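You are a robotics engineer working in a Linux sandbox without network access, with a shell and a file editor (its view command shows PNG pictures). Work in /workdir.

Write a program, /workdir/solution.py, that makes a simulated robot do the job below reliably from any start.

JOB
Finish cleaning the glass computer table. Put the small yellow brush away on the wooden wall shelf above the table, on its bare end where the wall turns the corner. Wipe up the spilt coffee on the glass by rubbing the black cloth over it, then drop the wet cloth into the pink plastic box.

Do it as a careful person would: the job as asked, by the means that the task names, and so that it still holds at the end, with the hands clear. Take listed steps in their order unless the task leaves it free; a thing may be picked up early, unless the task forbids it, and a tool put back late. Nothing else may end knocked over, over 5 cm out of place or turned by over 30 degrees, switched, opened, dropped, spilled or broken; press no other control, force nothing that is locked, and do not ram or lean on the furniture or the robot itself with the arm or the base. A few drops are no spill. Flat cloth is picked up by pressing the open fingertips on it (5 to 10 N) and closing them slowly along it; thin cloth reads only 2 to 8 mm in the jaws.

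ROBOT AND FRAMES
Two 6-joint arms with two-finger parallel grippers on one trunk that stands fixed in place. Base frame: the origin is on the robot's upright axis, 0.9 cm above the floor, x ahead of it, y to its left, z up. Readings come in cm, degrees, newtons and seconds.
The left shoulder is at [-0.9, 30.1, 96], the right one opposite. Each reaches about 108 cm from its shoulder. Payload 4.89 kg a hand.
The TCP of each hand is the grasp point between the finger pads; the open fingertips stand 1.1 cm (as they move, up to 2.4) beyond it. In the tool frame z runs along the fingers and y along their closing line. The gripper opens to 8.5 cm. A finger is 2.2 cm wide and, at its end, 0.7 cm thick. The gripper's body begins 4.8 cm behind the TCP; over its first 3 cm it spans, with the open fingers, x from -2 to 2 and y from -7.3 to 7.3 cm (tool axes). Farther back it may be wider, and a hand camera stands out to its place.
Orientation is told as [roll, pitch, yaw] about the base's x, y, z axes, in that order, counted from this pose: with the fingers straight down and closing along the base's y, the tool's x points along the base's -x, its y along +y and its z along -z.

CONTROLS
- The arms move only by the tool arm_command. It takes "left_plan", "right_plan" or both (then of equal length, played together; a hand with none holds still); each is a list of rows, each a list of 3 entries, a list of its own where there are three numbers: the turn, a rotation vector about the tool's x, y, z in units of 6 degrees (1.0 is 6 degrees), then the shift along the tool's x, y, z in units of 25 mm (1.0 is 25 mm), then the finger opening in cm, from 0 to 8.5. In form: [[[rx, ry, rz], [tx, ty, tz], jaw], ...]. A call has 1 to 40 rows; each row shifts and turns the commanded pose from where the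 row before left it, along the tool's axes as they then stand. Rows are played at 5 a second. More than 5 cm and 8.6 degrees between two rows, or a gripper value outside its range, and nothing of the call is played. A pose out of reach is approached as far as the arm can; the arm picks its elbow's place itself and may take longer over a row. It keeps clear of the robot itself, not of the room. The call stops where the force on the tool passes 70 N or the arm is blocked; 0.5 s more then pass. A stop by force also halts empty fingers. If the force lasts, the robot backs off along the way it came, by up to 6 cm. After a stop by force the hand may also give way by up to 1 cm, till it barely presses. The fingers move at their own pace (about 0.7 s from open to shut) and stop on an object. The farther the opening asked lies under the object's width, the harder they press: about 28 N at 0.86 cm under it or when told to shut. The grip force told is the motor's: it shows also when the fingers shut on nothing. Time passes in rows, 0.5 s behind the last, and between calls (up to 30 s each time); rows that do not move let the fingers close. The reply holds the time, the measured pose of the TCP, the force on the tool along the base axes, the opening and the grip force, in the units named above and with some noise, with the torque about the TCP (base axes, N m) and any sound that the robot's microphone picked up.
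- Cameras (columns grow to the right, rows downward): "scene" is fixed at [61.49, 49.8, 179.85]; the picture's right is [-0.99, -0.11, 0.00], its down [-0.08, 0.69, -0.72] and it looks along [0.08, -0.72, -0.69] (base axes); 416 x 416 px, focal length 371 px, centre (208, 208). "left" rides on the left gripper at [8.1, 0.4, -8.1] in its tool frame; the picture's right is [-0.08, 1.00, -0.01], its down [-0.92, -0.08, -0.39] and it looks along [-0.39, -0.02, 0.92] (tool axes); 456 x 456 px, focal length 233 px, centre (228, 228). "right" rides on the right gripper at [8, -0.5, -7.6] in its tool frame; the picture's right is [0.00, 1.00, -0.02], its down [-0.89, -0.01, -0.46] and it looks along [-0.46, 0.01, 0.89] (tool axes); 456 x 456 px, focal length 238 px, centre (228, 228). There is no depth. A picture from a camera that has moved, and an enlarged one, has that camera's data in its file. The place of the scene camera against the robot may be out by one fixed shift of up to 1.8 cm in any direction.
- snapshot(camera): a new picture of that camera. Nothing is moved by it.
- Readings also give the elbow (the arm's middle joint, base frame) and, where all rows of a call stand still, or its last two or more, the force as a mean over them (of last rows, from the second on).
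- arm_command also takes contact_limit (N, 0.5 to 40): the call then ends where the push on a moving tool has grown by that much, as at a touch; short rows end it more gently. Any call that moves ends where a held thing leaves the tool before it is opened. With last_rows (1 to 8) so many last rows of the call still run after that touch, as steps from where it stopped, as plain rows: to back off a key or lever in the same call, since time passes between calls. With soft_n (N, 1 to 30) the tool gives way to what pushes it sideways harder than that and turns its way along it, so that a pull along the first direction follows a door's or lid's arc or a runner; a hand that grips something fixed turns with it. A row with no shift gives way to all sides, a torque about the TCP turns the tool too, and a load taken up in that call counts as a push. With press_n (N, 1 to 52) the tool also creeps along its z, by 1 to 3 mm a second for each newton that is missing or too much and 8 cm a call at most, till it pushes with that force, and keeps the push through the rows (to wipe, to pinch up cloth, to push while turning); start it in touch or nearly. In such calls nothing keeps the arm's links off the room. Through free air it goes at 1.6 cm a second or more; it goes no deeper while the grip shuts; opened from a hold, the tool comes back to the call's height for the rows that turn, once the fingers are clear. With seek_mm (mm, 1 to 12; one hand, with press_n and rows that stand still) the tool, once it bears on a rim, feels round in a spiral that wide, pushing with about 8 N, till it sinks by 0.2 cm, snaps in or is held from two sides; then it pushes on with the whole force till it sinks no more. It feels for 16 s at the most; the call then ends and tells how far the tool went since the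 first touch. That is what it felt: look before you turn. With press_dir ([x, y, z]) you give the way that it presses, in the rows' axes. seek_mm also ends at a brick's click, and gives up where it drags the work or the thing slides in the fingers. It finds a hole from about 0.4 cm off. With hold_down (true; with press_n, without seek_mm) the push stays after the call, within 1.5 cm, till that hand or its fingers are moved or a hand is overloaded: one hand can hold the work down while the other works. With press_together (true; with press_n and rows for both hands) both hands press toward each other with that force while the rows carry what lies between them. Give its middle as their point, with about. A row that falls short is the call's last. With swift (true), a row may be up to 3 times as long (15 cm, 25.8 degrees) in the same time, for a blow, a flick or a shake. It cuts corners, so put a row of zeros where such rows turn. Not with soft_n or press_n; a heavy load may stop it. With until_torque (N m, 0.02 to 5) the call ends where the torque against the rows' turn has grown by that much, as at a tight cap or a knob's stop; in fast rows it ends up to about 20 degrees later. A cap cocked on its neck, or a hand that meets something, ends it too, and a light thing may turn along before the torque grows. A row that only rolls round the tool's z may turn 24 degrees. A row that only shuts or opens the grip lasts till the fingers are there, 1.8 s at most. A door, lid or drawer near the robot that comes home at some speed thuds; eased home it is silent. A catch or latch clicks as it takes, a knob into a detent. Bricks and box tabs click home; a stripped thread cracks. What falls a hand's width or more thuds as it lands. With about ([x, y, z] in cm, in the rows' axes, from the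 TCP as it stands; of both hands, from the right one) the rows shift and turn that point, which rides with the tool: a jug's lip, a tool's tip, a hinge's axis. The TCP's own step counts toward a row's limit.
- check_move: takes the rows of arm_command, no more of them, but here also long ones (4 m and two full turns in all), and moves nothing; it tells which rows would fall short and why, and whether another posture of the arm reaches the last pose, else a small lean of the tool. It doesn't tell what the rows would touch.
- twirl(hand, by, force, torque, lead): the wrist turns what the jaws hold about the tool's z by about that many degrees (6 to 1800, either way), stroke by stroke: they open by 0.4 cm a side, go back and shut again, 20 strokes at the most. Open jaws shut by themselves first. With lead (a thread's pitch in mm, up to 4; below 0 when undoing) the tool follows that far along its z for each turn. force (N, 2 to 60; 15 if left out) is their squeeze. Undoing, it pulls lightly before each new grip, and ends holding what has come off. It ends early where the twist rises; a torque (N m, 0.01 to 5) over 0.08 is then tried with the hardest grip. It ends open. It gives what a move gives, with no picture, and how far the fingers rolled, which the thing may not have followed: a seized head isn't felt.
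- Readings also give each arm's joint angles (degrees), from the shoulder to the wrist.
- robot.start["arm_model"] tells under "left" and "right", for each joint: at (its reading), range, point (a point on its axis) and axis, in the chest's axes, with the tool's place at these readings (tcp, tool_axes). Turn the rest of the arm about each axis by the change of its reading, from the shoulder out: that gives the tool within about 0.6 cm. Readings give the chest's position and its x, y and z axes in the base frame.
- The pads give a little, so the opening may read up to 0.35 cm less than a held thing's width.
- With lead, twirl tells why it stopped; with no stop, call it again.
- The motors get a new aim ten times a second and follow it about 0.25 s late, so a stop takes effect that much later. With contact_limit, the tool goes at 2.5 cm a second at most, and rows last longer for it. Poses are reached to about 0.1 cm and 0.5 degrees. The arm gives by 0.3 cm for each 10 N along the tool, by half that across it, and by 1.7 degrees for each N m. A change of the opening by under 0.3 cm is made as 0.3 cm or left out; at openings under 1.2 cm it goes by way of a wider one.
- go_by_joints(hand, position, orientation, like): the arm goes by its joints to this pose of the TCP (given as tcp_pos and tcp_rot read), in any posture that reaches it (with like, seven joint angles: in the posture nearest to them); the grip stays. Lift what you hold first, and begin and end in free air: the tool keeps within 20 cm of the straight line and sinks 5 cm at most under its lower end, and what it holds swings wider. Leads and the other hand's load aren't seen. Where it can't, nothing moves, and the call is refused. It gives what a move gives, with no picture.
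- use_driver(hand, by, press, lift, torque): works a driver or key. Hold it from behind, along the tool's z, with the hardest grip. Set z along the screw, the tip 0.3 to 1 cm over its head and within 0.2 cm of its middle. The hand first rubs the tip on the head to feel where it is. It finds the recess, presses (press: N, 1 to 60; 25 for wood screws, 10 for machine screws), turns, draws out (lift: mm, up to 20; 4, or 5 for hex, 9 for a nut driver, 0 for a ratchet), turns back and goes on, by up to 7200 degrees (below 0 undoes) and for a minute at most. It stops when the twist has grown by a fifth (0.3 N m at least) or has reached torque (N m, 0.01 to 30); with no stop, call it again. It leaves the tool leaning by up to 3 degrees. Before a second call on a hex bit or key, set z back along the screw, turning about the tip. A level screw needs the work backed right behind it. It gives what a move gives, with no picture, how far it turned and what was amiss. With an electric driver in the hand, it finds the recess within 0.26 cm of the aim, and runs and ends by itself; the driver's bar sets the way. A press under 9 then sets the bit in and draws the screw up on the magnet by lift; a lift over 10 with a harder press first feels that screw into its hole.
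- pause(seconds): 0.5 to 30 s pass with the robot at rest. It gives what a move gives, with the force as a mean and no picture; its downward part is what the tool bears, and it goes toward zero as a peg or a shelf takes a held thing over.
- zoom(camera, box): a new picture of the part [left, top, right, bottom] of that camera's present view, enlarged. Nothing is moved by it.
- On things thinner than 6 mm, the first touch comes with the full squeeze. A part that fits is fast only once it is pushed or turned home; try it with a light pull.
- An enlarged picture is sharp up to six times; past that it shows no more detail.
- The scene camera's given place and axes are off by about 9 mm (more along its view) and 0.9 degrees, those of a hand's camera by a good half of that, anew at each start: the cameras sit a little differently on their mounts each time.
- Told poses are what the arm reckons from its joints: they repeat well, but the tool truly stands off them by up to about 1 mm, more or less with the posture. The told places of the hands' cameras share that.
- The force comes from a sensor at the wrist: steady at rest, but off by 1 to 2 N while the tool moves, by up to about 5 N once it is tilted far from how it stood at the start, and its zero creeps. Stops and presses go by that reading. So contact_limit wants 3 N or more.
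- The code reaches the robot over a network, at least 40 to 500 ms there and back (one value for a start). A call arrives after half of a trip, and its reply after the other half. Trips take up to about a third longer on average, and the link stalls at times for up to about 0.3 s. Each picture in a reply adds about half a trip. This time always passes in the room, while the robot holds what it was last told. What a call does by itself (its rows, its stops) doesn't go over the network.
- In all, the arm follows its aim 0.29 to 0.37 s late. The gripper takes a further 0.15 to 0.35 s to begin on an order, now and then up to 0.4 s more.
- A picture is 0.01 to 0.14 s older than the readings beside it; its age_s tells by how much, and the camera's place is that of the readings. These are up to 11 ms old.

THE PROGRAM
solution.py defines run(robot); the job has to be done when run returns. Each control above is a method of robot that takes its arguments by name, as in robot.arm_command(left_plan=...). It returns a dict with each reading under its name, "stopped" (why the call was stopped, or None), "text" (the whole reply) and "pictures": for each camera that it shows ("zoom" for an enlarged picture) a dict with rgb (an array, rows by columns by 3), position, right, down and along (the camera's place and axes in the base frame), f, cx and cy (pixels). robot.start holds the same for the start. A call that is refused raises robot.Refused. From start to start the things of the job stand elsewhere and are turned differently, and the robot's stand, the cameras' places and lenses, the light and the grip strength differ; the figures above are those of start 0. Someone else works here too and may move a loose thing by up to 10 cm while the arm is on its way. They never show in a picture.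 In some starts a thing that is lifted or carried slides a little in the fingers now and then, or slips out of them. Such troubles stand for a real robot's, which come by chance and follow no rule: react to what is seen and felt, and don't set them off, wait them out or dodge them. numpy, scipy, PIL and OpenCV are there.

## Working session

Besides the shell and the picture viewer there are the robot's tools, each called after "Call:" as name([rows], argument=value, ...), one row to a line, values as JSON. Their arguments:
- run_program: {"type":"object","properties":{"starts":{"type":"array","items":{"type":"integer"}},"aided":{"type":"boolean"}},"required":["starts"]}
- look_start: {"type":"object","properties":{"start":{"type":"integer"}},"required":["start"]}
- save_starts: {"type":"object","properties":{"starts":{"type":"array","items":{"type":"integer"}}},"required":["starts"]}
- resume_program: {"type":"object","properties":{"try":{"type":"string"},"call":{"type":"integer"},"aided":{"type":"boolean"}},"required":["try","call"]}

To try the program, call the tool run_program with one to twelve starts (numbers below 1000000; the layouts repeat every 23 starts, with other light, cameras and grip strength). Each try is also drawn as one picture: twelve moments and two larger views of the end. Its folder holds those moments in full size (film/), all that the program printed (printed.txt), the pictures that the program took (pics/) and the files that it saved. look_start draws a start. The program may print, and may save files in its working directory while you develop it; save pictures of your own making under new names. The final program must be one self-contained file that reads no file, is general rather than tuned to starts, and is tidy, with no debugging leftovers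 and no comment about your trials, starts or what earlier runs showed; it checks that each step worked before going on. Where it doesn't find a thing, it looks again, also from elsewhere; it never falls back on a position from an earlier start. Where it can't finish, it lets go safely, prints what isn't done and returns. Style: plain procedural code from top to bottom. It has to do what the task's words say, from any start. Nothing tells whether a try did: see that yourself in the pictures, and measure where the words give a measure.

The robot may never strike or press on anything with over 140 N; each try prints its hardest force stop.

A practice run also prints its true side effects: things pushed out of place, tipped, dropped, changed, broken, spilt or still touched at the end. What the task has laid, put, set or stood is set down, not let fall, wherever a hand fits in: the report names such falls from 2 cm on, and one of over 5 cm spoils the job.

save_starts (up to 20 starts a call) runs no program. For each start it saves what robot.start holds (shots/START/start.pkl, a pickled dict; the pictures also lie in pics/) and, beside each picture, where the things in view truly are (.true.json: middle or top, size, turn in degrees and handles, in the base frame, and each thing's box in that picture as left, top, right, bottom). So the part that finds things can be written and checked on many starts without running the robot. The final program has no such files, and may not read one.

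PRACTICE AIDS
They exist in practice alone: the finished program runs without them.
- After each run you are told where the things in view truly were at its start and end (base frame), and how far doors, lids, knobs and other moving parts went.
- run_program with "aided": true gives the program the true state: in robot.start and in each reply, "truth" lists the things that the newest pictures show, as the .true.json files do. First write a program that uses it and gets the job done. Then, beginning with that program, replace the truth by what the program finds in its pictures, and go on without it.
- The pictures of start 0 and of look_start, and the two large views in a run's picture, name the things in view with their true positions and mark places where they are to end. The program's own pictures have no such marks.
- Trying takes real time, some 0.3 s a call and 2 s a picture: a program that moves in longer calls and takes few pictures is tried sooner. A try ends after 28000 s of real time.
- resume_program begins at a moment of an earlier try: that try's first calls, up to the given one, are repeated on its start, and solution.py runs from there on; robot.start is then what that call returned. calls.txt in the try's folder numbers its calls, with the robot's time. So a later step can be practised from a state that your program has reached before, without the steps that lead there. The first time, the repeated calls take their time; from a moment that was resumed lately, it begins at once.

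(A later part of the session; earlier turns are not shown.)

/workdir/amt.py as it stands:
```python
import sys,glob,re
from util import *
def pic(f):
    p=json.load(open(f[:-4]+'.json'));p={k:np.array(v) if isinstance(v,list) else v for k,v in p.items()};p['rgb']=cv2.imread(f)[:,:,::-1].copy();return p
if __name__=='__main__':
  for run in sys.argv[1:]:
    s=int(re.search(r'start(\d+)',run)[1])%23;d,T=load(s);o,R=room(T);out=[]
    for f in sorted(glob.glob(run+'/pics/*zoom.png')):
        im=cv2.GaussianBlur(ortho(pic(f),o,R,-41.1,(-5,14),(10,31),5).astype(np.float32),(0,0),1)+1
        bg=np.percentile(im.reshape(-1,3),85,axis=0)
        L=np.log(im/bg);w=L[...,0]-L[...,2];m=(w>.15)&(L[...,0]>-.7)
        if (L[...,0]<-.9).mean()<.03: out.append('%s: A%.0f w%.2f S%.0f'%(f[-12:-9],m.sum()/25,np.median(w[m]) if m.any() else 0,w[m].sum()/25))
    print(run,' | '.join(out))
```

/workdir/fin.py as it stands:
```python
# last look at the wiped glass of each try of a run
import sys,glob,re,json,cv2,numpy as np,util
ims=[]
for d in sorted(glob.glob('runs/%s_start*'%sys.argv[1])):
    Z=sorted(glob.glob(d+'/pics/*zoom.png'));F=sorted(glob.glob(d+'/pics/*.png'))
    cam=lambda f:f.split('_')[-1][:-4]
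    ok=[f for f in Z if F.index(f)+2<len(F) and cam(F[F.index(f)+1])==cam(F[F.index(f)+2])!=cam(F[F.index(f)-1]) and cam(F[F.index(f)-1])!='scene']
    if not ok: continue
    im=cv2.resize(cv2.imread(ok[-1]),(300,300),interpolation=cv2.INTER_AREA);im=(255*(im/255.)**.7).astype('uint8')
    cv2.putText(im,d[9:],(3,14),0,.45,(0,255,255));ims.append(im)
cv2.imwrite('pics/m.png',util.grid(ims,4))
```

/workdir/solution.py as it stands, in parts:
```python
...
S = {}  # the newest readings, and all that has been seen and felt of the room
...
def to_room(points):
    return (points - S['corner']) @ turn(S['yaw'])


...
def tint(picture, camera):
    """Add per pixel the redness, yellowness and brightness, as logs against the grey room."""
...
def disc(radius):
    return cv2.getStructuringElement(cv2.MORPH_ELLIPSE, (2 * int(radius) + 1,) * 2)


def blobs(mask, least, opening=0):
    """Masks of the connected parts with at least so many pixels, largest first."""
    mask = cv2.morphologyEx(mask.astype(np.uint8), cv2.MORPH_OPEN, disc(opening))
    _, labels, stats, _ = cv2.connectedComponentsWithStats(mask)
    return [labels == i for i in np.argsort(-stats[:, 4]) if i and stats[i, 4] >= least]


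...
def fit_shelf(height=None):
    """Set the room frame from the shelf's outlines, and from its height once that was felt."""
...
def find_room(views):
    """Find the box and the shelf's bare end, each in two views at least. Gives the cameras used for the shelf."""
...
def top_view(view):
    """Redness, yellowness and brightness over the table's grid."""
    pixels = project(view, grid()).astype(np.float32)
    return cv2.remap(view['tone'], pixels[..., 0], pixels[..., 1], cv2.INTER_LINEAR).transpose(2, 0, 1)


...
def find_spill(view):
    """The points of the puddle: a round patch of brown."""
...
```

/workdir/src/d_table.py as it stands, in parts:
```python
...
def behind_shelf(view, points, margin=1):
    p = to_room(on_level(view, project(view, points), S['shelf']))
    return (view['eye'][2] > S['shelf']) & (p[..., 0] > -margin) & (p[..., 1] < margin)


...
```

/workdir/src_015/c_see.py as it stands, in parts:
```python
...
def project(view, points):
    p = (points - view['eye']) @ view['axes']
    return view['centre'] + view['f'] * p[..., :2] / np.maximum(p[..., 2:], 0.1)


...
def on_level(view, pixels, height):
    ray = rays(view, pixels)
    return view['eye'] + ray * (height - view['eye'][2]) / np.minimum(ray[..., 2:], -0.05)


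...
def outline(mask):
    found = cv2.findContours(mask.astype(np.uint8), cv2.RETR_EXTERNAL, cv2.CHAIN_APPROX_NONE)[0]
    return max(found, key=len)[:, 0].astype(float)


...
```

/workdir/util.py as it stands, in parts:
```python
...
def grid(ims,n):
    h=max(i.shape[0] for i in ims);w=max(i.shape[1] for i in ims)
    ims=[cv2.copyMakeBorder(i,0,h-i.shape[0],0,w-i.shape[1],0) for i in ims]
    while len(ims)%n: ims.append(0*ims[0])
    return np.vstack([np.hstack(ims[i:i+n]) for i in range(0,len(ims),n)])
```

Call:
run_program(starts=[168,170,173,174,175,176,177,178,179,180,181,183])

```text
start 168: the program ran to its end; ended at 451 s after 142 calls; force stops 0; side effects: none; picture: runs/020_start168/film.png
truly, at the start (base frame, cm): small yellow brush middle [79.9, 3.9, 76.0], turned 57.0 degrees; wooden wall shelf top [71.2, -49.0, 116.5], turned 174.0 degrees; black cleaning cloth middle [82.4, -13.5, 75.4], its own corners [[89.7, -6.7, 75.6], [75.2, -6.5, 75.4], [74.6, -19.8, 75.6], [87.8, -21.8, 75.4]], 100% lying open; pink plastic box middle [104.6, 3.3, 80.7], turned -96.0 degrees
truly, at the end (base frame, cm): small yellow brush middle [71.3, -44.5, 117.1], turned -51.0 degrees; wooden wall shelf top [71.2, -49.0, 116.5], turned 174.0 degrees; black cleaning cloth middle [103.4, 2.0, 76.5], its own corners [[103.9, -1.2, 75.8], [100.0, 0.5, 76.4], [99.2, 3.9, 75.8], [105.6, 0.3, 75.9]], 22% lying open; pink plastic box middle [104.6, 3.3, 80.7], turned -96.0 degrees; orange bristles middle [75.5, -51.0, 117.3], turned to -0.1 degrees (shut 0.0, open 75.0); orange bristles middle [75.5, -51.0, 117.1], turned to 0.1 degrees (shut 0.0, open 75.0); orange bristles middle [75.9, -50.9, 117.4], turned to -0.3 degrees (shut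 0.0, open 75.0)
truly, parts that move: orange bristles turns from 0 (shut) to 75 (open) degrees: -0.4 at the start, -0.4 to -0.4 on the way, -0.4 at the end; orange bristles turns from 0 (shut) to 75 (open) degrees: -0.3 at the start, -0.3 to -0.2 on the way, -0.2 at the end; orange bristles turns from 0 (shut) to 75 (open) degrees: -0.3 at the start, -0.3 to -0.3 on the way, -0.3 at the end; orange bristles turns from 0 (shut) to 75 (open) degrees: -0.1 at the start, -0.1 to -0.1 on the way, -0.1 at the end; orange bristles turns from 0 (shut) to 75 (open) degrees: -0.1 at the start, -0.1 to -0.1 on the way, -0.1 at the end; orange bristles turns from 0 (shut) to 75 (open) degrees: 0.1 at the start, 0.1 to 0.1 on the way, 0.1 at the end; right mouse button turns from 0 (shut) to 2 (open) degrees: -0 at the start, -0 to -0 on the way, -0 at the end; left mouse button turns from 0 (shut) to 2 (open) degrees: -0 at the start, -0 to -0 on the way, -0 at the end

start 170: the program ran to its end; ended at 468 s after 169 calls; force stops 0; side effects: none; picture: runs/020_start170/film.png
truly, at the start (base frame, cm): small yellow brush middle [82.4, 13.5, 75.9], turned 174.0 degrees; wooden wall shelf top [74.2, -39.9, 116.4], turned -179.0 degrees; black cleaning cloth middle [80.9, -3.3, 75.4], its own corners [[87.4, 4.3, 75.5], [72.9, 2.7, 75.4], [74.0, -10.6, 75.6], [87.3, -10.9, 75.4]], 100% lying open; pink plastic box middle [100.9, 16.0, 80.5], turned -89.0 degrees
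truly, at the end (base frame, cm): small yellow brush middle [73.0, -38.8, 117.0], turned 106.0 degrees; wooden wall shelf top [74.2, -39.9, 116.4], turned -179.0 degrees; black cleaning cloth middle [99.9, 15.7, 76.4], its own corners [[101.7, 15.8, 75.7], [97.3, 13.7, 75.8], [95.4, 16.1, 75.7], [100.9, 11.2, 76.4]], 30% lying open; pink plastic box middle [100.9, 16.0, 80.5], turned -89.0 degrees; orange bristles middle [70.1, -31.7, 117.2], turned to -0.1 degrees (shut 0.0, open 75.0); orange bristles middle [70.4, -31.4, 117.3], turned to -0.3 degrees (shut 0.0, open 75.0)
truly, parts that move: orange bristles turns from 0 (shut) to 75 (open) degrees: -0.4 at the start, -0.4 to -0.4 on the way, -0.4 at the end; orange bristles turns from 0 (shut) to 75 (open) degrees: -0.3 at the start, -0.3 to -0.3 on the way, -0.3 at the end; orange bristles turns from 0 (shut) to 75 (open) degrees: -0.3 at the start, -0.3 to -0.3 on the way, -0.3 at the end; orange bristles turns from 0 (shut) to 75 (open) degrees: -0.1 at the start, -0.1 to -0.1 on the way, -0.1 at the end; orange bristles turns from 0 (shut) to 75 (open) degrees: -0.1 at the start, -0.1 to -0.1 on the way, -0.1 at the end; right mouse button turns from 0 (shut) to 2 (open) degrees: -0 at the start, -0 to -0 on the way, -0 at the end; left mouse button turns from 0 (shut) to 2 (open) degrees: -0 at the start, -0 to -0 on the way, -0 at the end; number pad enter key slides from 0 (shut) to 2 (open) mm: -0 at the start, -0 to -0 on the way, -0 at the end

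start 173: the program ran to its end; ended at 263 s after 112 calls; force stops 0; side effects: none; picture: runs/020_start173/film.png
truly, at the start (base frame, cm): small yellow brush middle [74.6, 14.2, 76.2], turned -109.0 degrees; wooden wall shelf top [69.4, -40.2, 116.7], turned 177.0 degrees; black cleaning cloth middle [79.0, -4.3, 75.7], its own corners [[86.0, 2.8, 75.8], [71.5, 2.3, 75.7], [71.5, -10.9, 75.9], [84.7, -12.3, 75.7]], 100% lying open; pink plastic box middle [101.4, 13.1, 81.5], turned -93.0 degrees
truly, at the end (base frame, cm): small yellow brush middle [68.1, -35.9, 117.3], turned 131.0 degrees; wooden wall shelf top [69.4, -40.2, 116.7], turned 177.0 degrees; black cleaning cloth middle [99.4, 12.7, 77.0], its own corners [[101.4, 16.0, 76.1], [95.8, 10.9, 76.2], [96.7, 11.2, 76.1], [102.2, 10.6, 76.4]], 23% lying open; pink plastic box middle [101.4, 13.1, 81.5], turned -93.0 degrees; orange bristles middle [62.6, -30.3, 117.6], turned to -0.3 degrees (shut 0.0, open 75.0); orange bristles middle [62.5, -30.7, 117.5], turned to -0.1 degrees (shut 0.0, open 75.0); orange bristles middle [62.9, -30.0, 117.7], turned to -0.4 degrees (shut 0.0, open 75.0)
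truly, parts that move: orange bristles turns from 0 (shut) to 75 (open) degrees: -0.4 at the start, -0.4 to -0.3 on the way, -0.3 at the end; orange bristles turns from 0 (shut) to 75 (open) degrees: -0.3 at the start, -0.3 to -0.3 on the way, -0.3 at the end; orange bristles turns from 0 (shut) to 75 (open) degrees: -0.3 at the start, -0.3 to -0.3 on the way, -0.3 at the end; orange bristles turns from 0 (shut) to 75 (open) degrees: -0.1 at the start, -0.1 to -0.1 on the way, -0.1 at the end; right mouse button turns from 0 (shut) to 2 (open) degrees: -0 at the start, -0 to -0 on the way, -0 at the end; left mouse button turns from 0 (shut) to 2 (open) degrees: -0 at the start, -0 to -0 on the way, -0 at the end; orange bristles turns from 0 (shut) to 75 (open) degrees: -0.1 at the start, -0.1 to -0.1 on the way, -0.1 at the end; number pad enter key slides from 0 (shut) to 2 (open) mm: -0 at the start, -0 to -0 on the way, -0 at the end

start 174: the program ran to its end; ended at 347 s after 139 calls; force stops 0; side effects: none; picture: runs/020_start174/film.png
truly, at the start (base frame, cm): small yellow brush middle [69.3, 16.1, 75.4], turned -174.0 degrees; wooden wall shelf top [72.6, -31.9, 115.9], turned -178.0 degrees; black cleaning cloth middle [78.5, 4.8, 74.8], its own corners [[84.8, 12.5, 75.0], [70.4, 10.6, 74.9], [71.7, -2.6, 75.0], [85.1, -2.6, 74.8]], 100% lying open; pink plastic box middle [98.1, 24.5, 79.9], turned -88.0 degrees
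truly, at the end (base frame, cm): small yellow brush middle [71.0, -27.6, 116.5], turned 136.0 degrees; wooden wall shelf top [72.6, -31.9, 115.9], turned -178.0 degrees; black cleaning cloth middle [97.7, 24.4, 76.3], its own corners [[101.2, 23.5, 75.2], [95.0, 20.2, 75.2], [95.3, 22.7, 75.2], [100.1, 27.2, 75.2]], 22% lying open; pink plastic box middle [98.1, 24.5, 79.9], turned -88.0 degrees; orange bristles middle [64.9, -22.9, 116.6], turned to -0.1 degrees (shut 0.0, open 75.0); orange bristles middle [65.0, -22.5, 116.8], turned to -0.3 degrees (shut 0.0, open 75.0); orange bristles middle [65.3, -22.1, 116.8], turned to -0.4 degrees (shut 0.0, open 75.0)
truly, parts that move: orange bristles turns from 0 (shut) to 75 (open) degrees: -0.4 at the start, -0.4 to -0.4 on the way, -0.4 at the end; orange bristles turns from 0 (shut) to 75 (open) degrees: -0.3 at the start, -0.3 to -0.3 on the way, -0.3 at the end; orange bristles turns from 0 (shut) to 75 (open) degrees: -0.3 at the start, -0.3 to -0.3 on the way, -0.3 at the end; orange bristles turns from 0 (shut) to 75 (open) degrees: -0.1 at the start, -0.1 to -0.1 on the way, -0.1 at the end; orange bristles turns from 0 (shut) to 75 (open) degrees: -0.1 at the start, -0.1 to -0.1 on the way, -0.1 at the end; right mouse button turns from 0 (shut) to 2 (open) degrees: -0 at the start, -0 to -0 on the way, -0 at the end; left mouse button turns from 0 (shut) to 2 (open) degrees: -0 at the start, -0 to -0 on the way, -0 at the end; number pad enter key slides from 0 (shut) to 2 (open) mm: -0 at the start, -0 to -0 on the way, -0 at the end

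start 175: the program ran to its end; ended at 378 s after 133 calls; force stops 0; side effects: none; picture: runs/020_start175/film.png
truly, at the start (base frame, cm): small yellow brush middle [67.0, 1.2, 75.5], turned -81.0 degrees; wooden wall shelf top [70.3, -51.7, 116.0], turned 176.0 degrees; black cleaning cloth middle [80.4, -15.9, 74.9], its own corners [[87.6, -8.9, 75.1], [73.0, -9.2, 75.0], [72.8, -22.4, 75.1], [86.0, -24.0, 74.9]], 100% lying open; pink plastic box middle [102.1, 1.5, 80.0], turned -94.0 degrees
truly, at the end (base frame, cm): small yellow brush middle [68.7, -46.9, 116.6], turned 132.0 degrees; wooden wall shelf top [70.3, -51.7, 116.0], turned 176.0 degrees; black cleaning cloth middle [100.9, 0.3, 76.3], its own corners [[103.8, 0.2, 75.4], [98.3, -0.7, 75.7], [99.0, -0.1, 75.4], [99.1, -0.9, 75.4]], 25% lying open; pink plastic box middle [102.1, 1.5, 80.0], turned -94.0 degrees; orange bristles middle [63.1, -41.5, 116.8], turned to -0.3 degrees (shut 0.0, open 75.0); orange bristles middle [63.4, -41.1, 116.9], turned to -0.4 degrees (shut 0.0, open 75.0); orange bristles middle [63.0, -41.8, 116.6], turned to -0.1 degrees (shut 0.0, open 75.0); orange bristles middle [63.8, -40.8, 116.9], turned to -0.4 degrees (shut 0.0, open 75.0)
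truly, parts that move: orange bristles turns from 0 (shut) to 75 (open) degrees: -0.3 at the start, -0.3 to -0.3 on the way, -0.3 at the end; orange bristles turns from 0 (shut) to 75 (open) degrees: -0.4 at the start, -0.4 to -0.4 on the way, -0.4 at the end; orange bristles turns from 0 (shut) to 75 (open) degrees: -0.3 at the start, -0.3 to -0.3 on the way, -0.3 at the end; orange bristles turns from 0 (shut) to 75 (open) degrees: -0.1 at the start, -0.1 to -0.1 on the way, -0.1 at the end; orange bristles turns from 0 (shut) to 75 (open) degrees: -0.1 at the start, -0.1 to -0.1 on the way, -0.1 at the end; right mouse button turns from 0 (shut) to 2 (open) degrees: -0 at the start, -0 to -0 on the way, -0 at the end; left mouse button turns from 0 (shut) to 2 (open) degrees: -0 at the start, -0 to -0 on the way, -0 at the end; orange bristles turns from 0 (shut) to 75 (open) degrees: -0.2 at the start, -0.2 to -0.2 on the way, -0.2 at the end

start 176: the program ran to its end; ended at 344 s after 124 calls; force stops 0; side effects: none; picture: runs/020_start176/film.png
truly, at the start (base frame, cm): small yellow brush middle [69.2, 3.8, 75.2], turned 69.0 degrees; wooden wall shelf top [76.8, -33.2, 115.7], turned -179.0 degrees; black cleaning cloth middle [83.9, 3.3, 74.7], its own corners [[90.4, 10.9, 74.9], [76.0, 9.4, 74.7], [76.9, -3.8, 74.9], [90.2, -4.3, 74.7]], 100% lying open; pink plastic box middle [105.1, 22.1, 80.5], turned -89.0 degrees
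truly, at the end (base frame, cm): small yellow brush middle [74.7, -28.7, 116.3], turned 135.0 degrees; wooden wall shelf top [76.8, -33.2, 115.7], turned -179.0 degrees; black cleaning cloth middle [103.1, 21.3, 76.3], its own corners [[105.4, 22.4, 75.3], [99.5, 19.8, 75.1], [98.9, 21.2, 75.1], [107.0, 21.4, 75.2]], 21% lying open; pink plastic box middle [105.1, 22.1, 80.5], turned -89.0 degrees; orange bristles middle [68.9, -23.5, 116.6], turned to -0.3 degrees (shut 0.0, open 75.0); orange bristles middle [69.2, -23.1, 116.7], turned to -0.4 degrees (shut 0.0, open 75.0)
truly, parts that move: orange bristles turns from 0 (shut) to 75 (open) degrees: -0.4 at the start, -0.4 to -0.4 on the way, -0.4 at the end; orange bristles turns from 0 (shut) to 75 (open) degrees: -0.3 at the start, -0.3 to -0.3 on the way, -0.3 at the end; orange bristles turns from 0 (shut) to 75 (open) degrees: -0.3 at the start, -0.3 to -0.3 on the way, -0.3 at the end; orange bristles turns from 0 (shut) to 75 (open) degrees: -0.1 at the start, -0.1 to -0.1 on the way, -0.1 at the end; right mouse button turns from 0 (shut) to 2 (open) degrees: -0 at the start, -0 to -0 on the way, -0 at the end; left mouse button turns from 0 (shut) to 2 (open) degrees: -0 at the start, -0 to -0 on the way, -0 at the end; orange bristles turns from 0 (shut) to 75 (open) degrees: -0.1 at the start, -0.1 to -0.1 on the way, -0.1 at the end; orange bristles turns from 0 (shut) to 75 (open) degrees: -0.1 at the start, -0.1 to -0.1 on the way, -0.1 at the end

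start 177: the program ran to its end; ended at 134 s after 55 calls; force stops 0; side effects: none; picture: runs/020_start177/film.png
truly, at the start (base frame, cm): small yellow brush middle [59.6, -3.9, 76.2], turned -105.0 degrees; wooden wall shelf top [65.9, -47.4, 116.7], turned 173.0 degrees; black cleaning cloth middle [77.8, -12.2, 75.7], its own corners [[85.3, -5.6, 75.9], [70.8, -5.1, 75.7], [69.9, -18.4, 75.9], [83.0, -20.6, 75.7]], 100% lying open; pink plastic box middle [101.3, 3.6, 81.5], turned -97.0 degrees
truly, at the end (base frame, cm): small yellow brush middle [66.0, -44.9, 117.3], turned -113.0 degrees; wooden wall shelf top [65.9, -47.4, 116.7], turned 173.0 degrees; black cleaning cloth middle [100.0, 6.1, 76.7], its own corners [[104.5, 2.1, 76.1], [92.4, 6.7, 78.7], [93.2, 2.5, 76.7], [106.4, 1.5, 76.9]], 58% lying open; pink plastic box middle [101.3, 3.6, 81.5], turned -97.0 degrees; orange bristles middle [62.2, -51.6, 117.6], turned to -0.2 degrees (shut 0.0, open 75.0); orange bristles middle [62.2, -51.6, 117.4], turned to 0.0 degrees (shut 0.0, open 75.0); orange bristles middle [62.5, -51.9, 117.7], turned to -0.3 degrees (shut 0.0, open 75.0); orange bristles middle [62.4, -51.9, 117.2], turned to 0.3 degrees (shut 0.0, open 75.0); orange bristles middle [62.9, -52.2, 117.7], turned to -0.4 degrees (shut 0.0, open 75.0)
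truly, parts that move: orange bristles turns from 0 (shut) to 75 (open) degrees: -0.3 at the start, -0.3 to -0.3 on the way, -0.3 at the end; orange bristles turns from 0 (shut) to 75 (open) degrees: -0.1 at the start, -0.1 to -0.1 on the way, -0.1 at the end; orange bristles turns from 0 (shut) to 75 (open) degrees: -0.4 at the start, -0.4 to -0.4 on the way, -0.4 at the end; orange bristles turns from 0 (shut) to 75 (open) degrees: -0.3 at the start, -0.3 to -0.3 on the way, -0.3 at the end; orange bristles turns from 0 (shut) to 75 (open) degrees: -0.1 at the start, -0.1 to -0.1 on the way, -0.1 at the end; right mouse button turns from 0 (shut) to 2 (open) degrees: -0 at the start, -0 to -0 on the way, -0 at the end; left mouse button turns from 0 (shut) to 2 (open) degrees: -0 at the start, -0 to -0 on the way, -0 at the end; orange bristles turns from 0 (shut) to 75 (open) degrees: -0.3 at the start, -0.3 to -0.3 on the way, -0.3 at the end

start 178: the program ran to its end; ended at 328 s after 130 calls; force stops 0; side effects: none; picture: runs/020_start178/film.png
truly, at the start (base frame, cm): small yellow brush middle [70.6, 13.4, 76.4], turned -67.0 degrees; wooden wall shelf top [81.2, -27.4, 116.8], turned -176.0 degrees; black cleaning cloth middle [86.3, 9.4, 75.8], its own corners [[92.4, 17.3, 76.0], [78.1, 15.1, 75.8], [79.7, 1.9, 76.0], [93.0, 2.1, 75.8]], 100% lying open; pink plastic box middle [105.5, 29.6, 81.0], turned -86.0 degrees
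truly, at the end (base frame, cm): small yellow brush middle [75.5, -22.4, 117.5], turned -42.0 degrees; wooden wall shelf top [81.2, -27.4, 116.8], turned -176.0 degrees; black cleaning cloth middle [104.2, 29.6, 76.9], its own corners [[106.7, 28.9, 76.2], [99.4, 28.6, 76.2], [101.5, 29.4, 76.2], [108.0, 28.7, 76.6]], 21% lying open; pink plastic box middle [105.5, 29.6, 81.0], turned -86.0 degrees; orange bristles middle [80.7, -28.1, 117.6], turned to -0.1 degrees (shut 0.0, open 75.0); orange bristles middle [80.7, -28.1, 117.4], turned to 0.1 degrees (shut 0.0, open 75.0); orange bristles middle [81.0, -28.0, 117.7], turned to -0.3 degrees (shut 0.0, open 75.0); orange bristles middle [81.4, -27.7, 117.8], turned to -0.4 degrees (shut 0.0, open 75.0)
truly, parts that move: orange bristles turns from 0 (shut) to 75 (open) degrees: -0.3 at the start, -0.3 to -0.3 on the way, -0.3 at the end; orange bristles turns from 0 (shut) to 75 (open) degrees: -0.4 at the start, -0.4 to -0.4 on the way, -0.4 at the end; orange bristles turns from 0 (shut) to 75 (open) degrees: -0.3 at the start, -0.3 to -0.3 on the way, -0.3 at the end; orange bristles turns from 0 (shut) to 75 (open) degrees: -0.1 at the start, -0.1 to -0.1 on the way, -0.1 at the end; left mouse button turns from 0 (shut) to 2 (open) degrees: -0 at the start, -0 to -0 on the way, -0 at the end; right mouse button turns from 0 (shut) to 2 (open) degrees: -0 at the start, -0 to -0 on the way, -0 at the end; orange bristles turns from 0 (shut) to 75 (open) degrees: -0.1 at the start, -0.1 to -0.1 on the way, -0.1 at the end; orange bristles turns from 0 (shut) to 75 (open) degrees: -0.1 at the start, -0.1 to -0.1 on the way, -0.1 at the end

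start 179: the program ran to its end; ended at 359 s after 136 calls; force stops 0; side effects: none; picture: runs/020_start179/film.png
truly, at the start (base frame, cm): small yellow brush middle [76.5, 19.4, 76.2], turned -19.0 degrees; wooden wall shelf top [75.4, -28.6, 116.7], turned -173.0 degrees; black cleaning cloth middle [78.6, 8.4, 75.6], its own corners [[84.4, 16.6, 75.6], [70.1, 13.7, 75.6], [72.4, 0.6, 75.8], [85.7, 1.5, 75.6]], 100% lying open; pink plastic box middle [96.7, 29.6, 81.2], turned -83.0 degrees
truly, at the end (base frame, cm): small yellow brush middle [74.2, -27.4, 117.3], turned -53.0 degrees; wooden wall shelf top [75.4, -28.6, 116.7], turned -173.0 degrees; black cleaning cloth middle [94.9, 29.5, 76.8], its own corners [[95.6, 28.1, 76.0], [92.6, 26.1, 76.3], [89.6, 28.2, 76.0], [99.1, 28.9, 76.9]], 25% lying open; pink plastic box middle [96.7, 29.6, 81.2], turned -83.0 degrees; orange bristles middle [78.1, -34.0, 117.4], turned to -0.1 degrees (shut 0.0, open 75.0); orange bristles middle [78.1, -34.0, 117.2], turned to 0.1 degrees (shut 0.0, open 75.0); orange bristles middle [78.5, -33.9, 117.5], turned to -0.3 degrees (shut 0.0, open 75.0)
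truly, parts that move: orange bristles turns from 0 (shut) to 75 (open) degrees: -0.4 at the start, -0.4 to -0.4 on the way, -0.4 at the end; orange bristles turns from 0 (shut) to 75 (open) degrees: -0.3 at the start, -0.3 to -0.3 on the way, -0.3 at the end; right mouse button turns from 0 (shut) to 2 (open) degrees: -0 at the start, -0 to -0 on the way, -0 at the end; left mouse button turns from 0 (shut) to 2 (open) degrees: -0 at the start, -0 to -0 on the way, -0 at the end; number pad enter key slides from 0 (shut) to 2 (open) mm: -0 at the start, -0 to -0 on the way, -0 at the end; number pad plus key slides from 0 (shut) to 2 (open) mm: -0 at the start, -0 to -0 on the way, -0 at the end; orange bristles turns from 0 (shut) to 75 (open) degrees: -0.1 at the start, -0.1 to -0.1 on the way, -0.1 at the end; orange bristles turns from 0 (shut) to 75 (open) degrees: -0.3 at the start, -0.3 to -0.3 on the way, -0.3 at the end

start 180: the program ran to its end; ended at 333 s after 134 calls; force stops 0; side effects: none; picture: runs/020_start180/film.png
truly, at the start (base frame, cm): small yellow brush middle [69.3, 20.1, 75.0], turned -99.0 degrees; wooden wall shelf top [80.3, -30.9, 115.4], turned -176.0 degrees; black cleaning cloth middle [85.0, 5.9, 74.4], its own corners [[91.1, 13.9, 74.6], [76.8, 11.5, 74.4], [78.5, -1.6, 74.6], [91.8, -1.3, 74.4]], 100% lying open; pink plastic box middle [105.0, 26.1, 80.1], turned -86.0 degrees
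truly, at the end (base frame, cm): small yellow brush middle [77.9, -26.8, 116.1], turned 139.0 degrees; wooden wall shelf top [80.3, -30.9, 115.4], turned -176.0 degrees; black cleaning cloth middle [104.0, 25.8, 75.6], its own corners [[107.8, 22.8, 74.8], [102.3, 22.7, 74.9], [99.6, 24.0, 74.8], [108.5, 26.8, 74.8]], 22% lying open; pink plastic box middle [105.0, 26.1, 80.1], turned -86.0 degrees; orange bristles middle [71.7, -22.0, 116.3], turned to -0.3 degrees (shut 0.0, open 75.0); orange bristles middle [72.0, -21.6, 116.4], turned to -0.4 degrees (shut 0.0, open 75.0)
truly, parts that move: orange bristles turns from 0 (shut) to 75 (open) degrees: -0.4 at the start, -0.4 to -0.4 on the way, -0.4 at the end; orange bristles turns from 0 (shut) to 75 (open) degrees: -0.3 at the start, -0.3 to -0.3 on the way, -0.3 at the end; orange bristles turns from 0 (shut) to 75 (open) degrees: -0.3 at the start, -0.3 to -0.3 on the way, -0.3 at the end; orange bristles turns from 0 (shut) to 75 (open) degrees: -0.1 at the start, -0.1 to -0.1 on the way, -0.1 at the end; orange bristles turns from 0 (shut) to 75 (open) degrees: -0.1 at the start, -0.2 to -0.1 on the way, -0.2 at the end; right mouse button turns from 0 (shut) to 2 (open) degrees: -0 at the start, -0 to -0 on the way, -0 at the end; left mouse button turns from 0 (shut) to 2 (open) degrees: -0 at the start, -0 to -0 on the way, -0 at the end; orange bristles turns from 0 (shut) to 75 (open) degrees: 0.1 at the start, 0.1 to 0.1 on the way, 0.1 at the end

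start 181: the program ran to its end; ended at 333 s after 130 calls; force stops 0; side effects: none; picture: runs/020_start181/film.png
truly, at the start (base frame, cm): small yellow brush middle [75.1, 13.4, 76.5], turned -57.0 degrees; wooden wall shelf top [71.0, -38.4, 117.0], turned -178.0 degrees; black cleaning cloth middle [77.3, -1.8, 75.9], its own corners [[83.7, 5.9, 76.1], [69.3, 4.2, 75.9], [70.4, -9.1, 76.1], [83.8, -9.3, 75.9]], 100% lying open; pink plastic box middle [97.1, 17.8, 81.3], turned -88.0 degrees
truly, at the end (base frame, cm): small yellow brush middle [68.4, -32.8, 117.6], turned 137.0 degrees; wooden wall shelf top [71.0, -38.4, 117.0], turned -178.0 degrees; black cleaning cloth middle [95.3, 18.5, 77.1], its own corners [[98.3, 21.2, 76.3], [90.8, 21.5, 76.3], [91.5, 15.4, 76.3], [99.8, 17.4, 76.3]], 33% lying open; pink plastic box middle [97.1, 17.8, 81.3], turned -88.0 degrees; orange bristles middle [62.4, -27.8, 117.8], turned to -0.3 degrees (shut 0.0, open 75.0); orange bristles middle [62.3, -28.1, 117.6], turned to -0.1 degrees (shut 0.0, open 75.0); orange bristles middle [62.7, -27.4, 117.9], turned to -0.4 degrees (shut 0.0, open 75.0)
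truly, parts that move: orange bristles turns from 0 (shut) to 75 (open) degrees: -0.4 at the start, -0.4 to -0.4 on the way, -0.4 at the end; orange bristles turns from 0 (shut) to 75 (open) degrees: -0.3 at the start, -0.3 to -0.3 on the way, -0.3 at the end; orange bristles turns from 0 (shut) to 75 (open) degrees: -0.3 at the start, -0.3 to -0.3 on the way, -0.3 at the end; orange bristles turns from 0 (shut) to 75 (open) degrees: -0.1 at the start, -0.1 to -0.1 on the way, -0.1 at the end; right mouse button turns from 0 (shut) to 2 (open) degrees: -0 at the start, -0 to -0 on the way, -0 at the end; left mouse button turns from 0 (shut) to 2 (open) degrees: -0 at the start, -0 to -0 on the way, -0 at the end; number pad enter key slides from 0 (shut) to 2 (open) mm: -0 at the start, -0 to -0 on the way, -0 at the end; number pad point key slides from 0 (shut) to 2 (open) mm: -0 at the start, -0 to -0 on the way, -0 at the end

start 183: the program ran to its end; ended at 315 s after 134 calls; force stops 0; side effects: none; picture: runs/020_start183/film.png
truly, at the start (base frame, cm): small yellow brush middle [76.1, 17.9, 74.9], turned -48.0 degrees; wooden wall shelf top [77.7, -32.9, 115.4], turned -175.0 degrees; black cleaning cloth middle [81.8, 4.0, 74.4], its own corners [[87.7, 12.1, 74.5], [73.4, 9.5, 74.4], [75.4, -3.7, 74.5], [88.7, -3.1, 74.3]], 100% lying open; pink plastic box middle [100.4, 24.7, 79.4], turned -85.0 degrees
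truly, at the end (base frame, cm): small yellow brush middle [77.1, -29.3, 116.0], turned -39.0 degrees; wooden wall shelf top [77.7, -32.9, 115.4], turned -175.0 degrees; black cleaning cloth middle [99.7, 24.8, 75.6], its own corners [[101.5, 26.1, 74.9], [98.2, 23.1, 74.7], [96.9, 23.3, 74.7], [103.8, 23.9, 74.8]], 18% lying open; pink plastic box middle [100.4, 24.7, 79.4], turned -85.0 degrees
truly, parts that move: orange bristles turns from 0 (shut) to 75 (open) degrees: -0.3 at the start, -0.3 to -0.3 on the way, -0.3 at the end; orange bristles turns from 0 (shut) to 75 (open) degrees: -0.4 at the start, -0.4 to -0.4 on the way, -0.4 at the end; orange bristles turns from 0 (shut) to 75 (open) degrees: -0.3 at the start, -0.3 to -0.3 on the way, -0.3 at the end; orange bristles turns from 0 (shut) to 75 (open) degrees: -0.1 at the start, -0.1 to -0.1 on the way, -0.1 at the end; right mouse button turns from 0 (shut) to 2 (open) degrees: -0 at the start, -0 to -0 on the way, -0 at the end; left mouse button turns from 0 (shut) to 2 (open) degrees: -0 at the start, -0 to -0 on the way, -0 at the end; number pad enter key slides from 0 (shut) to 2 (open) mm: -0 at the start, -0 to -0 on the way, -0 at the end; number pad point key slides from 0 (shut) to 2 (open) mm: -0 at the start, -0 to -0 on the way, -0 at the end
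```

```bash
cd /workdir && cp -r src src_020; rm pics/m.png; python3 fin.py 020; tail -30 runs/020_start177/calls.txt | sed 's/ s arm_command//' | tr '\n' ';'; ls runs/020_start177/pics/*.png | xargs -n1 basename | sed 's/.png//' | tr '\n' ' '
```

```text
26 47.0 s zoom;27 47.5 s snapshot;28 48.2 s zoom;29 63.0 s snapshot;30 63.5 s zoom;31 68.3;32 68.7 s snapshot;33 70.7;34 73.9;35 86.1;36 88.3;37 88.7 s snapshot;38 94.4;39 99.5;40 99.8 s snapshot;41 100.3 s zoom;42 100.9 s snapshot;43 101.5 s snapshot;44 107.5;45 107.8 s snapshot;46 110.7;47 114.9;48 117.3;49 118.5;50 123.1;51 125.1;52 127.8;53 128.3 s snapshot;54 128.8 s snapshot;55 134.0;000_left 000_right 000_scene 002_right 003_left 006_left 007_zoom 008_right 009_zoom 010_left 011_zoom 014_right 028_right 029_zoom 031_left 032_zoom 033_right 035_zoom 036_left 038_zoom 041_right 048_right 053_left 054_zoom 055_right 056_right 059_right 069_right 070_right 
```

View /workdir/pics/m.png

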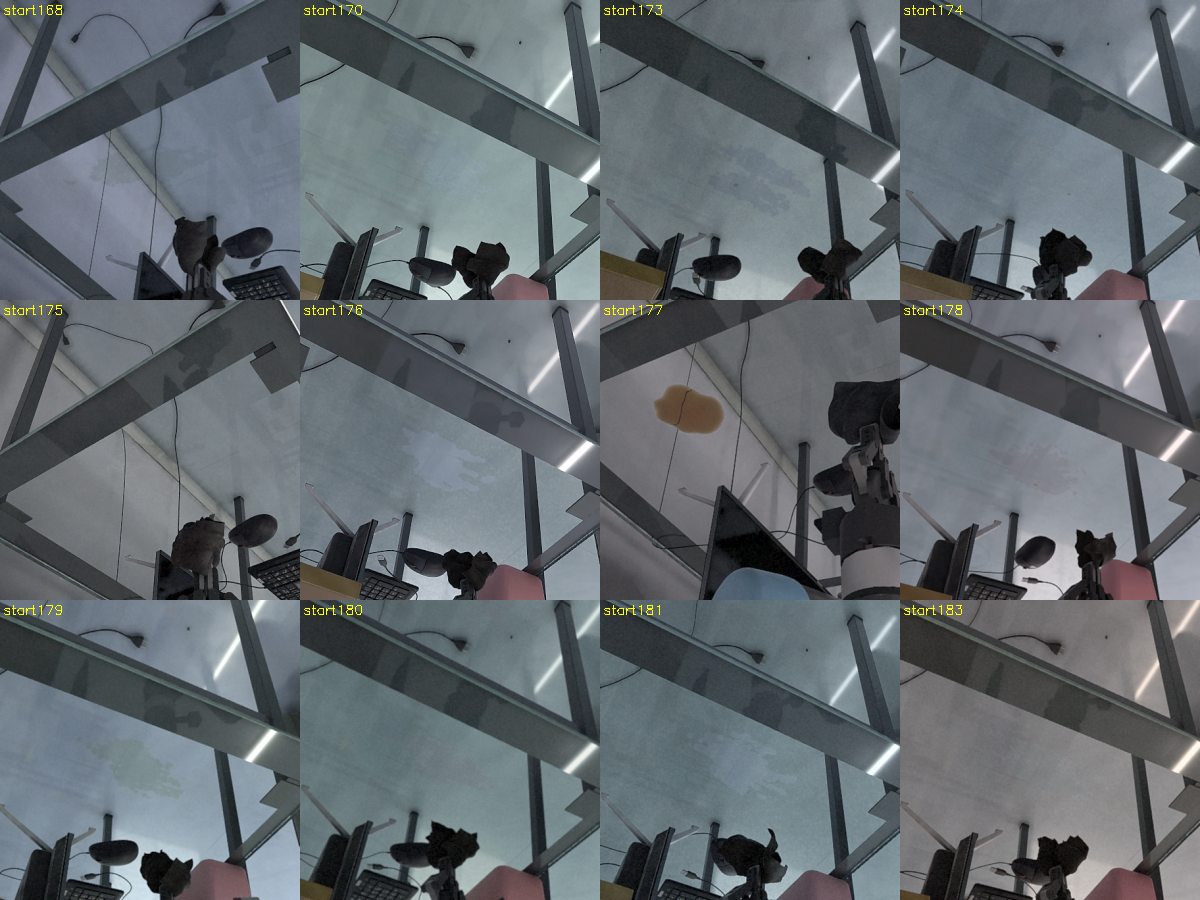

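```bash
cd /workdir && cat > t28.py <<'EOF'
import glob,sys,re
from amt import pic
import util
import numpy as np
np.set_printoptions(precision=1,suppress=True,linewidth=170)
exec(open('solution.py').read())
d='runs/020_start177/pics/';S['grey']={}
V={c:tint(pic(d+'000_%s.png'%c),c) for c in('left','right','scene')}
print(find_room([tint(pic(d+'002_right.png'),'right'),tint(pic(d+'003_left.png'),'left'),V['scene']]),S['table'],S['shelf'])
S['table']=75.6;fit_shelf(116.7);ims=[]
for f,c in (('007','left'),('032','left'),('035','right')):
    v=tint(pic(d+f+'_zoom.png'),c);sp=find_spill(v);print(f,None if sp is None else (to_room(sp.mean(0))[:2],len(sp)/16))
    r,y,b=top_view(v);m=(r>.1)&(y>.15)
    im=np.clip(150*np.exp(np.dstack([b-y,b,b+r])),0,255).astype('uint8');im[m&~(cv2.erode(m.astype('uint8'),disc(1))>0)]=(0,255,0);ims.append(im)
    for bl in blobs(m,12*16,3): print('   ',to_room(grid()[bl].mean(0))[:2],bl.sum()/16,np.median(np.dstack([r,y,b])[bl],0)*100)
cv2.imwrite('pics/m.png',util.grid(ims,3))
EOF
rm pics/m.png; python3 t28.py
```

```text
{'left', 'right'} 75.21802642800984 115.75442616018907
007 (array([19.3,  8.1]), 69.625)
    [19.3  8.1] 69.625 [ 36.4  39.8 -49.1]
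032 (array([19.3,  8.1]), 69.5625)
    [19.3  8.1] 69.5625 [ 36.9  41.3 -64.1]
035 (array([18.3,  7.9]), 68.8125)
    [50.5 -0.7] 198.875 [ 27.7  35.3 -60.1]
    [18.3  7.9] 68.8125 [ 32.6  38.1 -83.9]
```

View /workdir/pics/m.png

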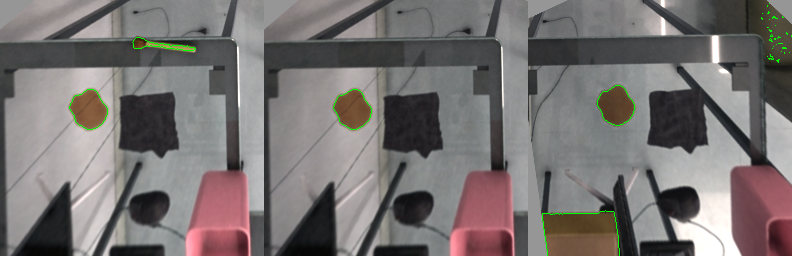

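```bash
cd /workdir && cat >> t28.py <<'EOF'
print('eye',v['eye'],to_room(v['eye']))
bl=blobs(m,12*16,3)[0];c=grid()[bl].mean(0)
print('round',len(outline(bl))**2/16,bl.sum(),'behind',behind_shelf(v,c),to_room(on_level(v,project(v,c),S['shelf'])),S['corner'],S['depth'])
for f in ('028_right','041_right','048_right','053_left','055_right'): print(f,to_room(pic(d+f+'.png')['position']))
EOF
python3 t28.py | tail -7; ls runs/020_start177/film; sed -n 15,28p runs/020_start177/calls.txt | sed 's/ s arm_command//' | tr '\n' ';'
```

```text
eye [ 30.3 -32.6 132.4] [-22.5  -4.  132.4]
round 3192.25 3182 behind False [ -2.3  -3.1 116.7] [ 53.1 -31.6   0. ] 27.29330518995842
028_right [-13.9 -15.  142.3]
041_right [ 6.2 32.4 96.1]
048_right [ 5.6 27.4 92.3]
053_left [-26.8  48.3 132.7]
055_right [18.2 43.2 99.4]
00_0s.png
01_14s.png
02_20s.png
03_36s.png
04_48s.png
05_63s.png
06_74s.png
07_86s.png
08_99s.png
09_115s.png
10_123s.png
11_134s.png
15 21.7;16 24.7;17 30.1;18 34.0;19 36.3;20 37.9;21 42.3;22 42.7 s snapshot;23 43.3 s zoom;24 46.1;25 46.4 s snapshot;26 47.0 s zoom;27 47.5 s snapshot;28 48.2 s zoom;
```

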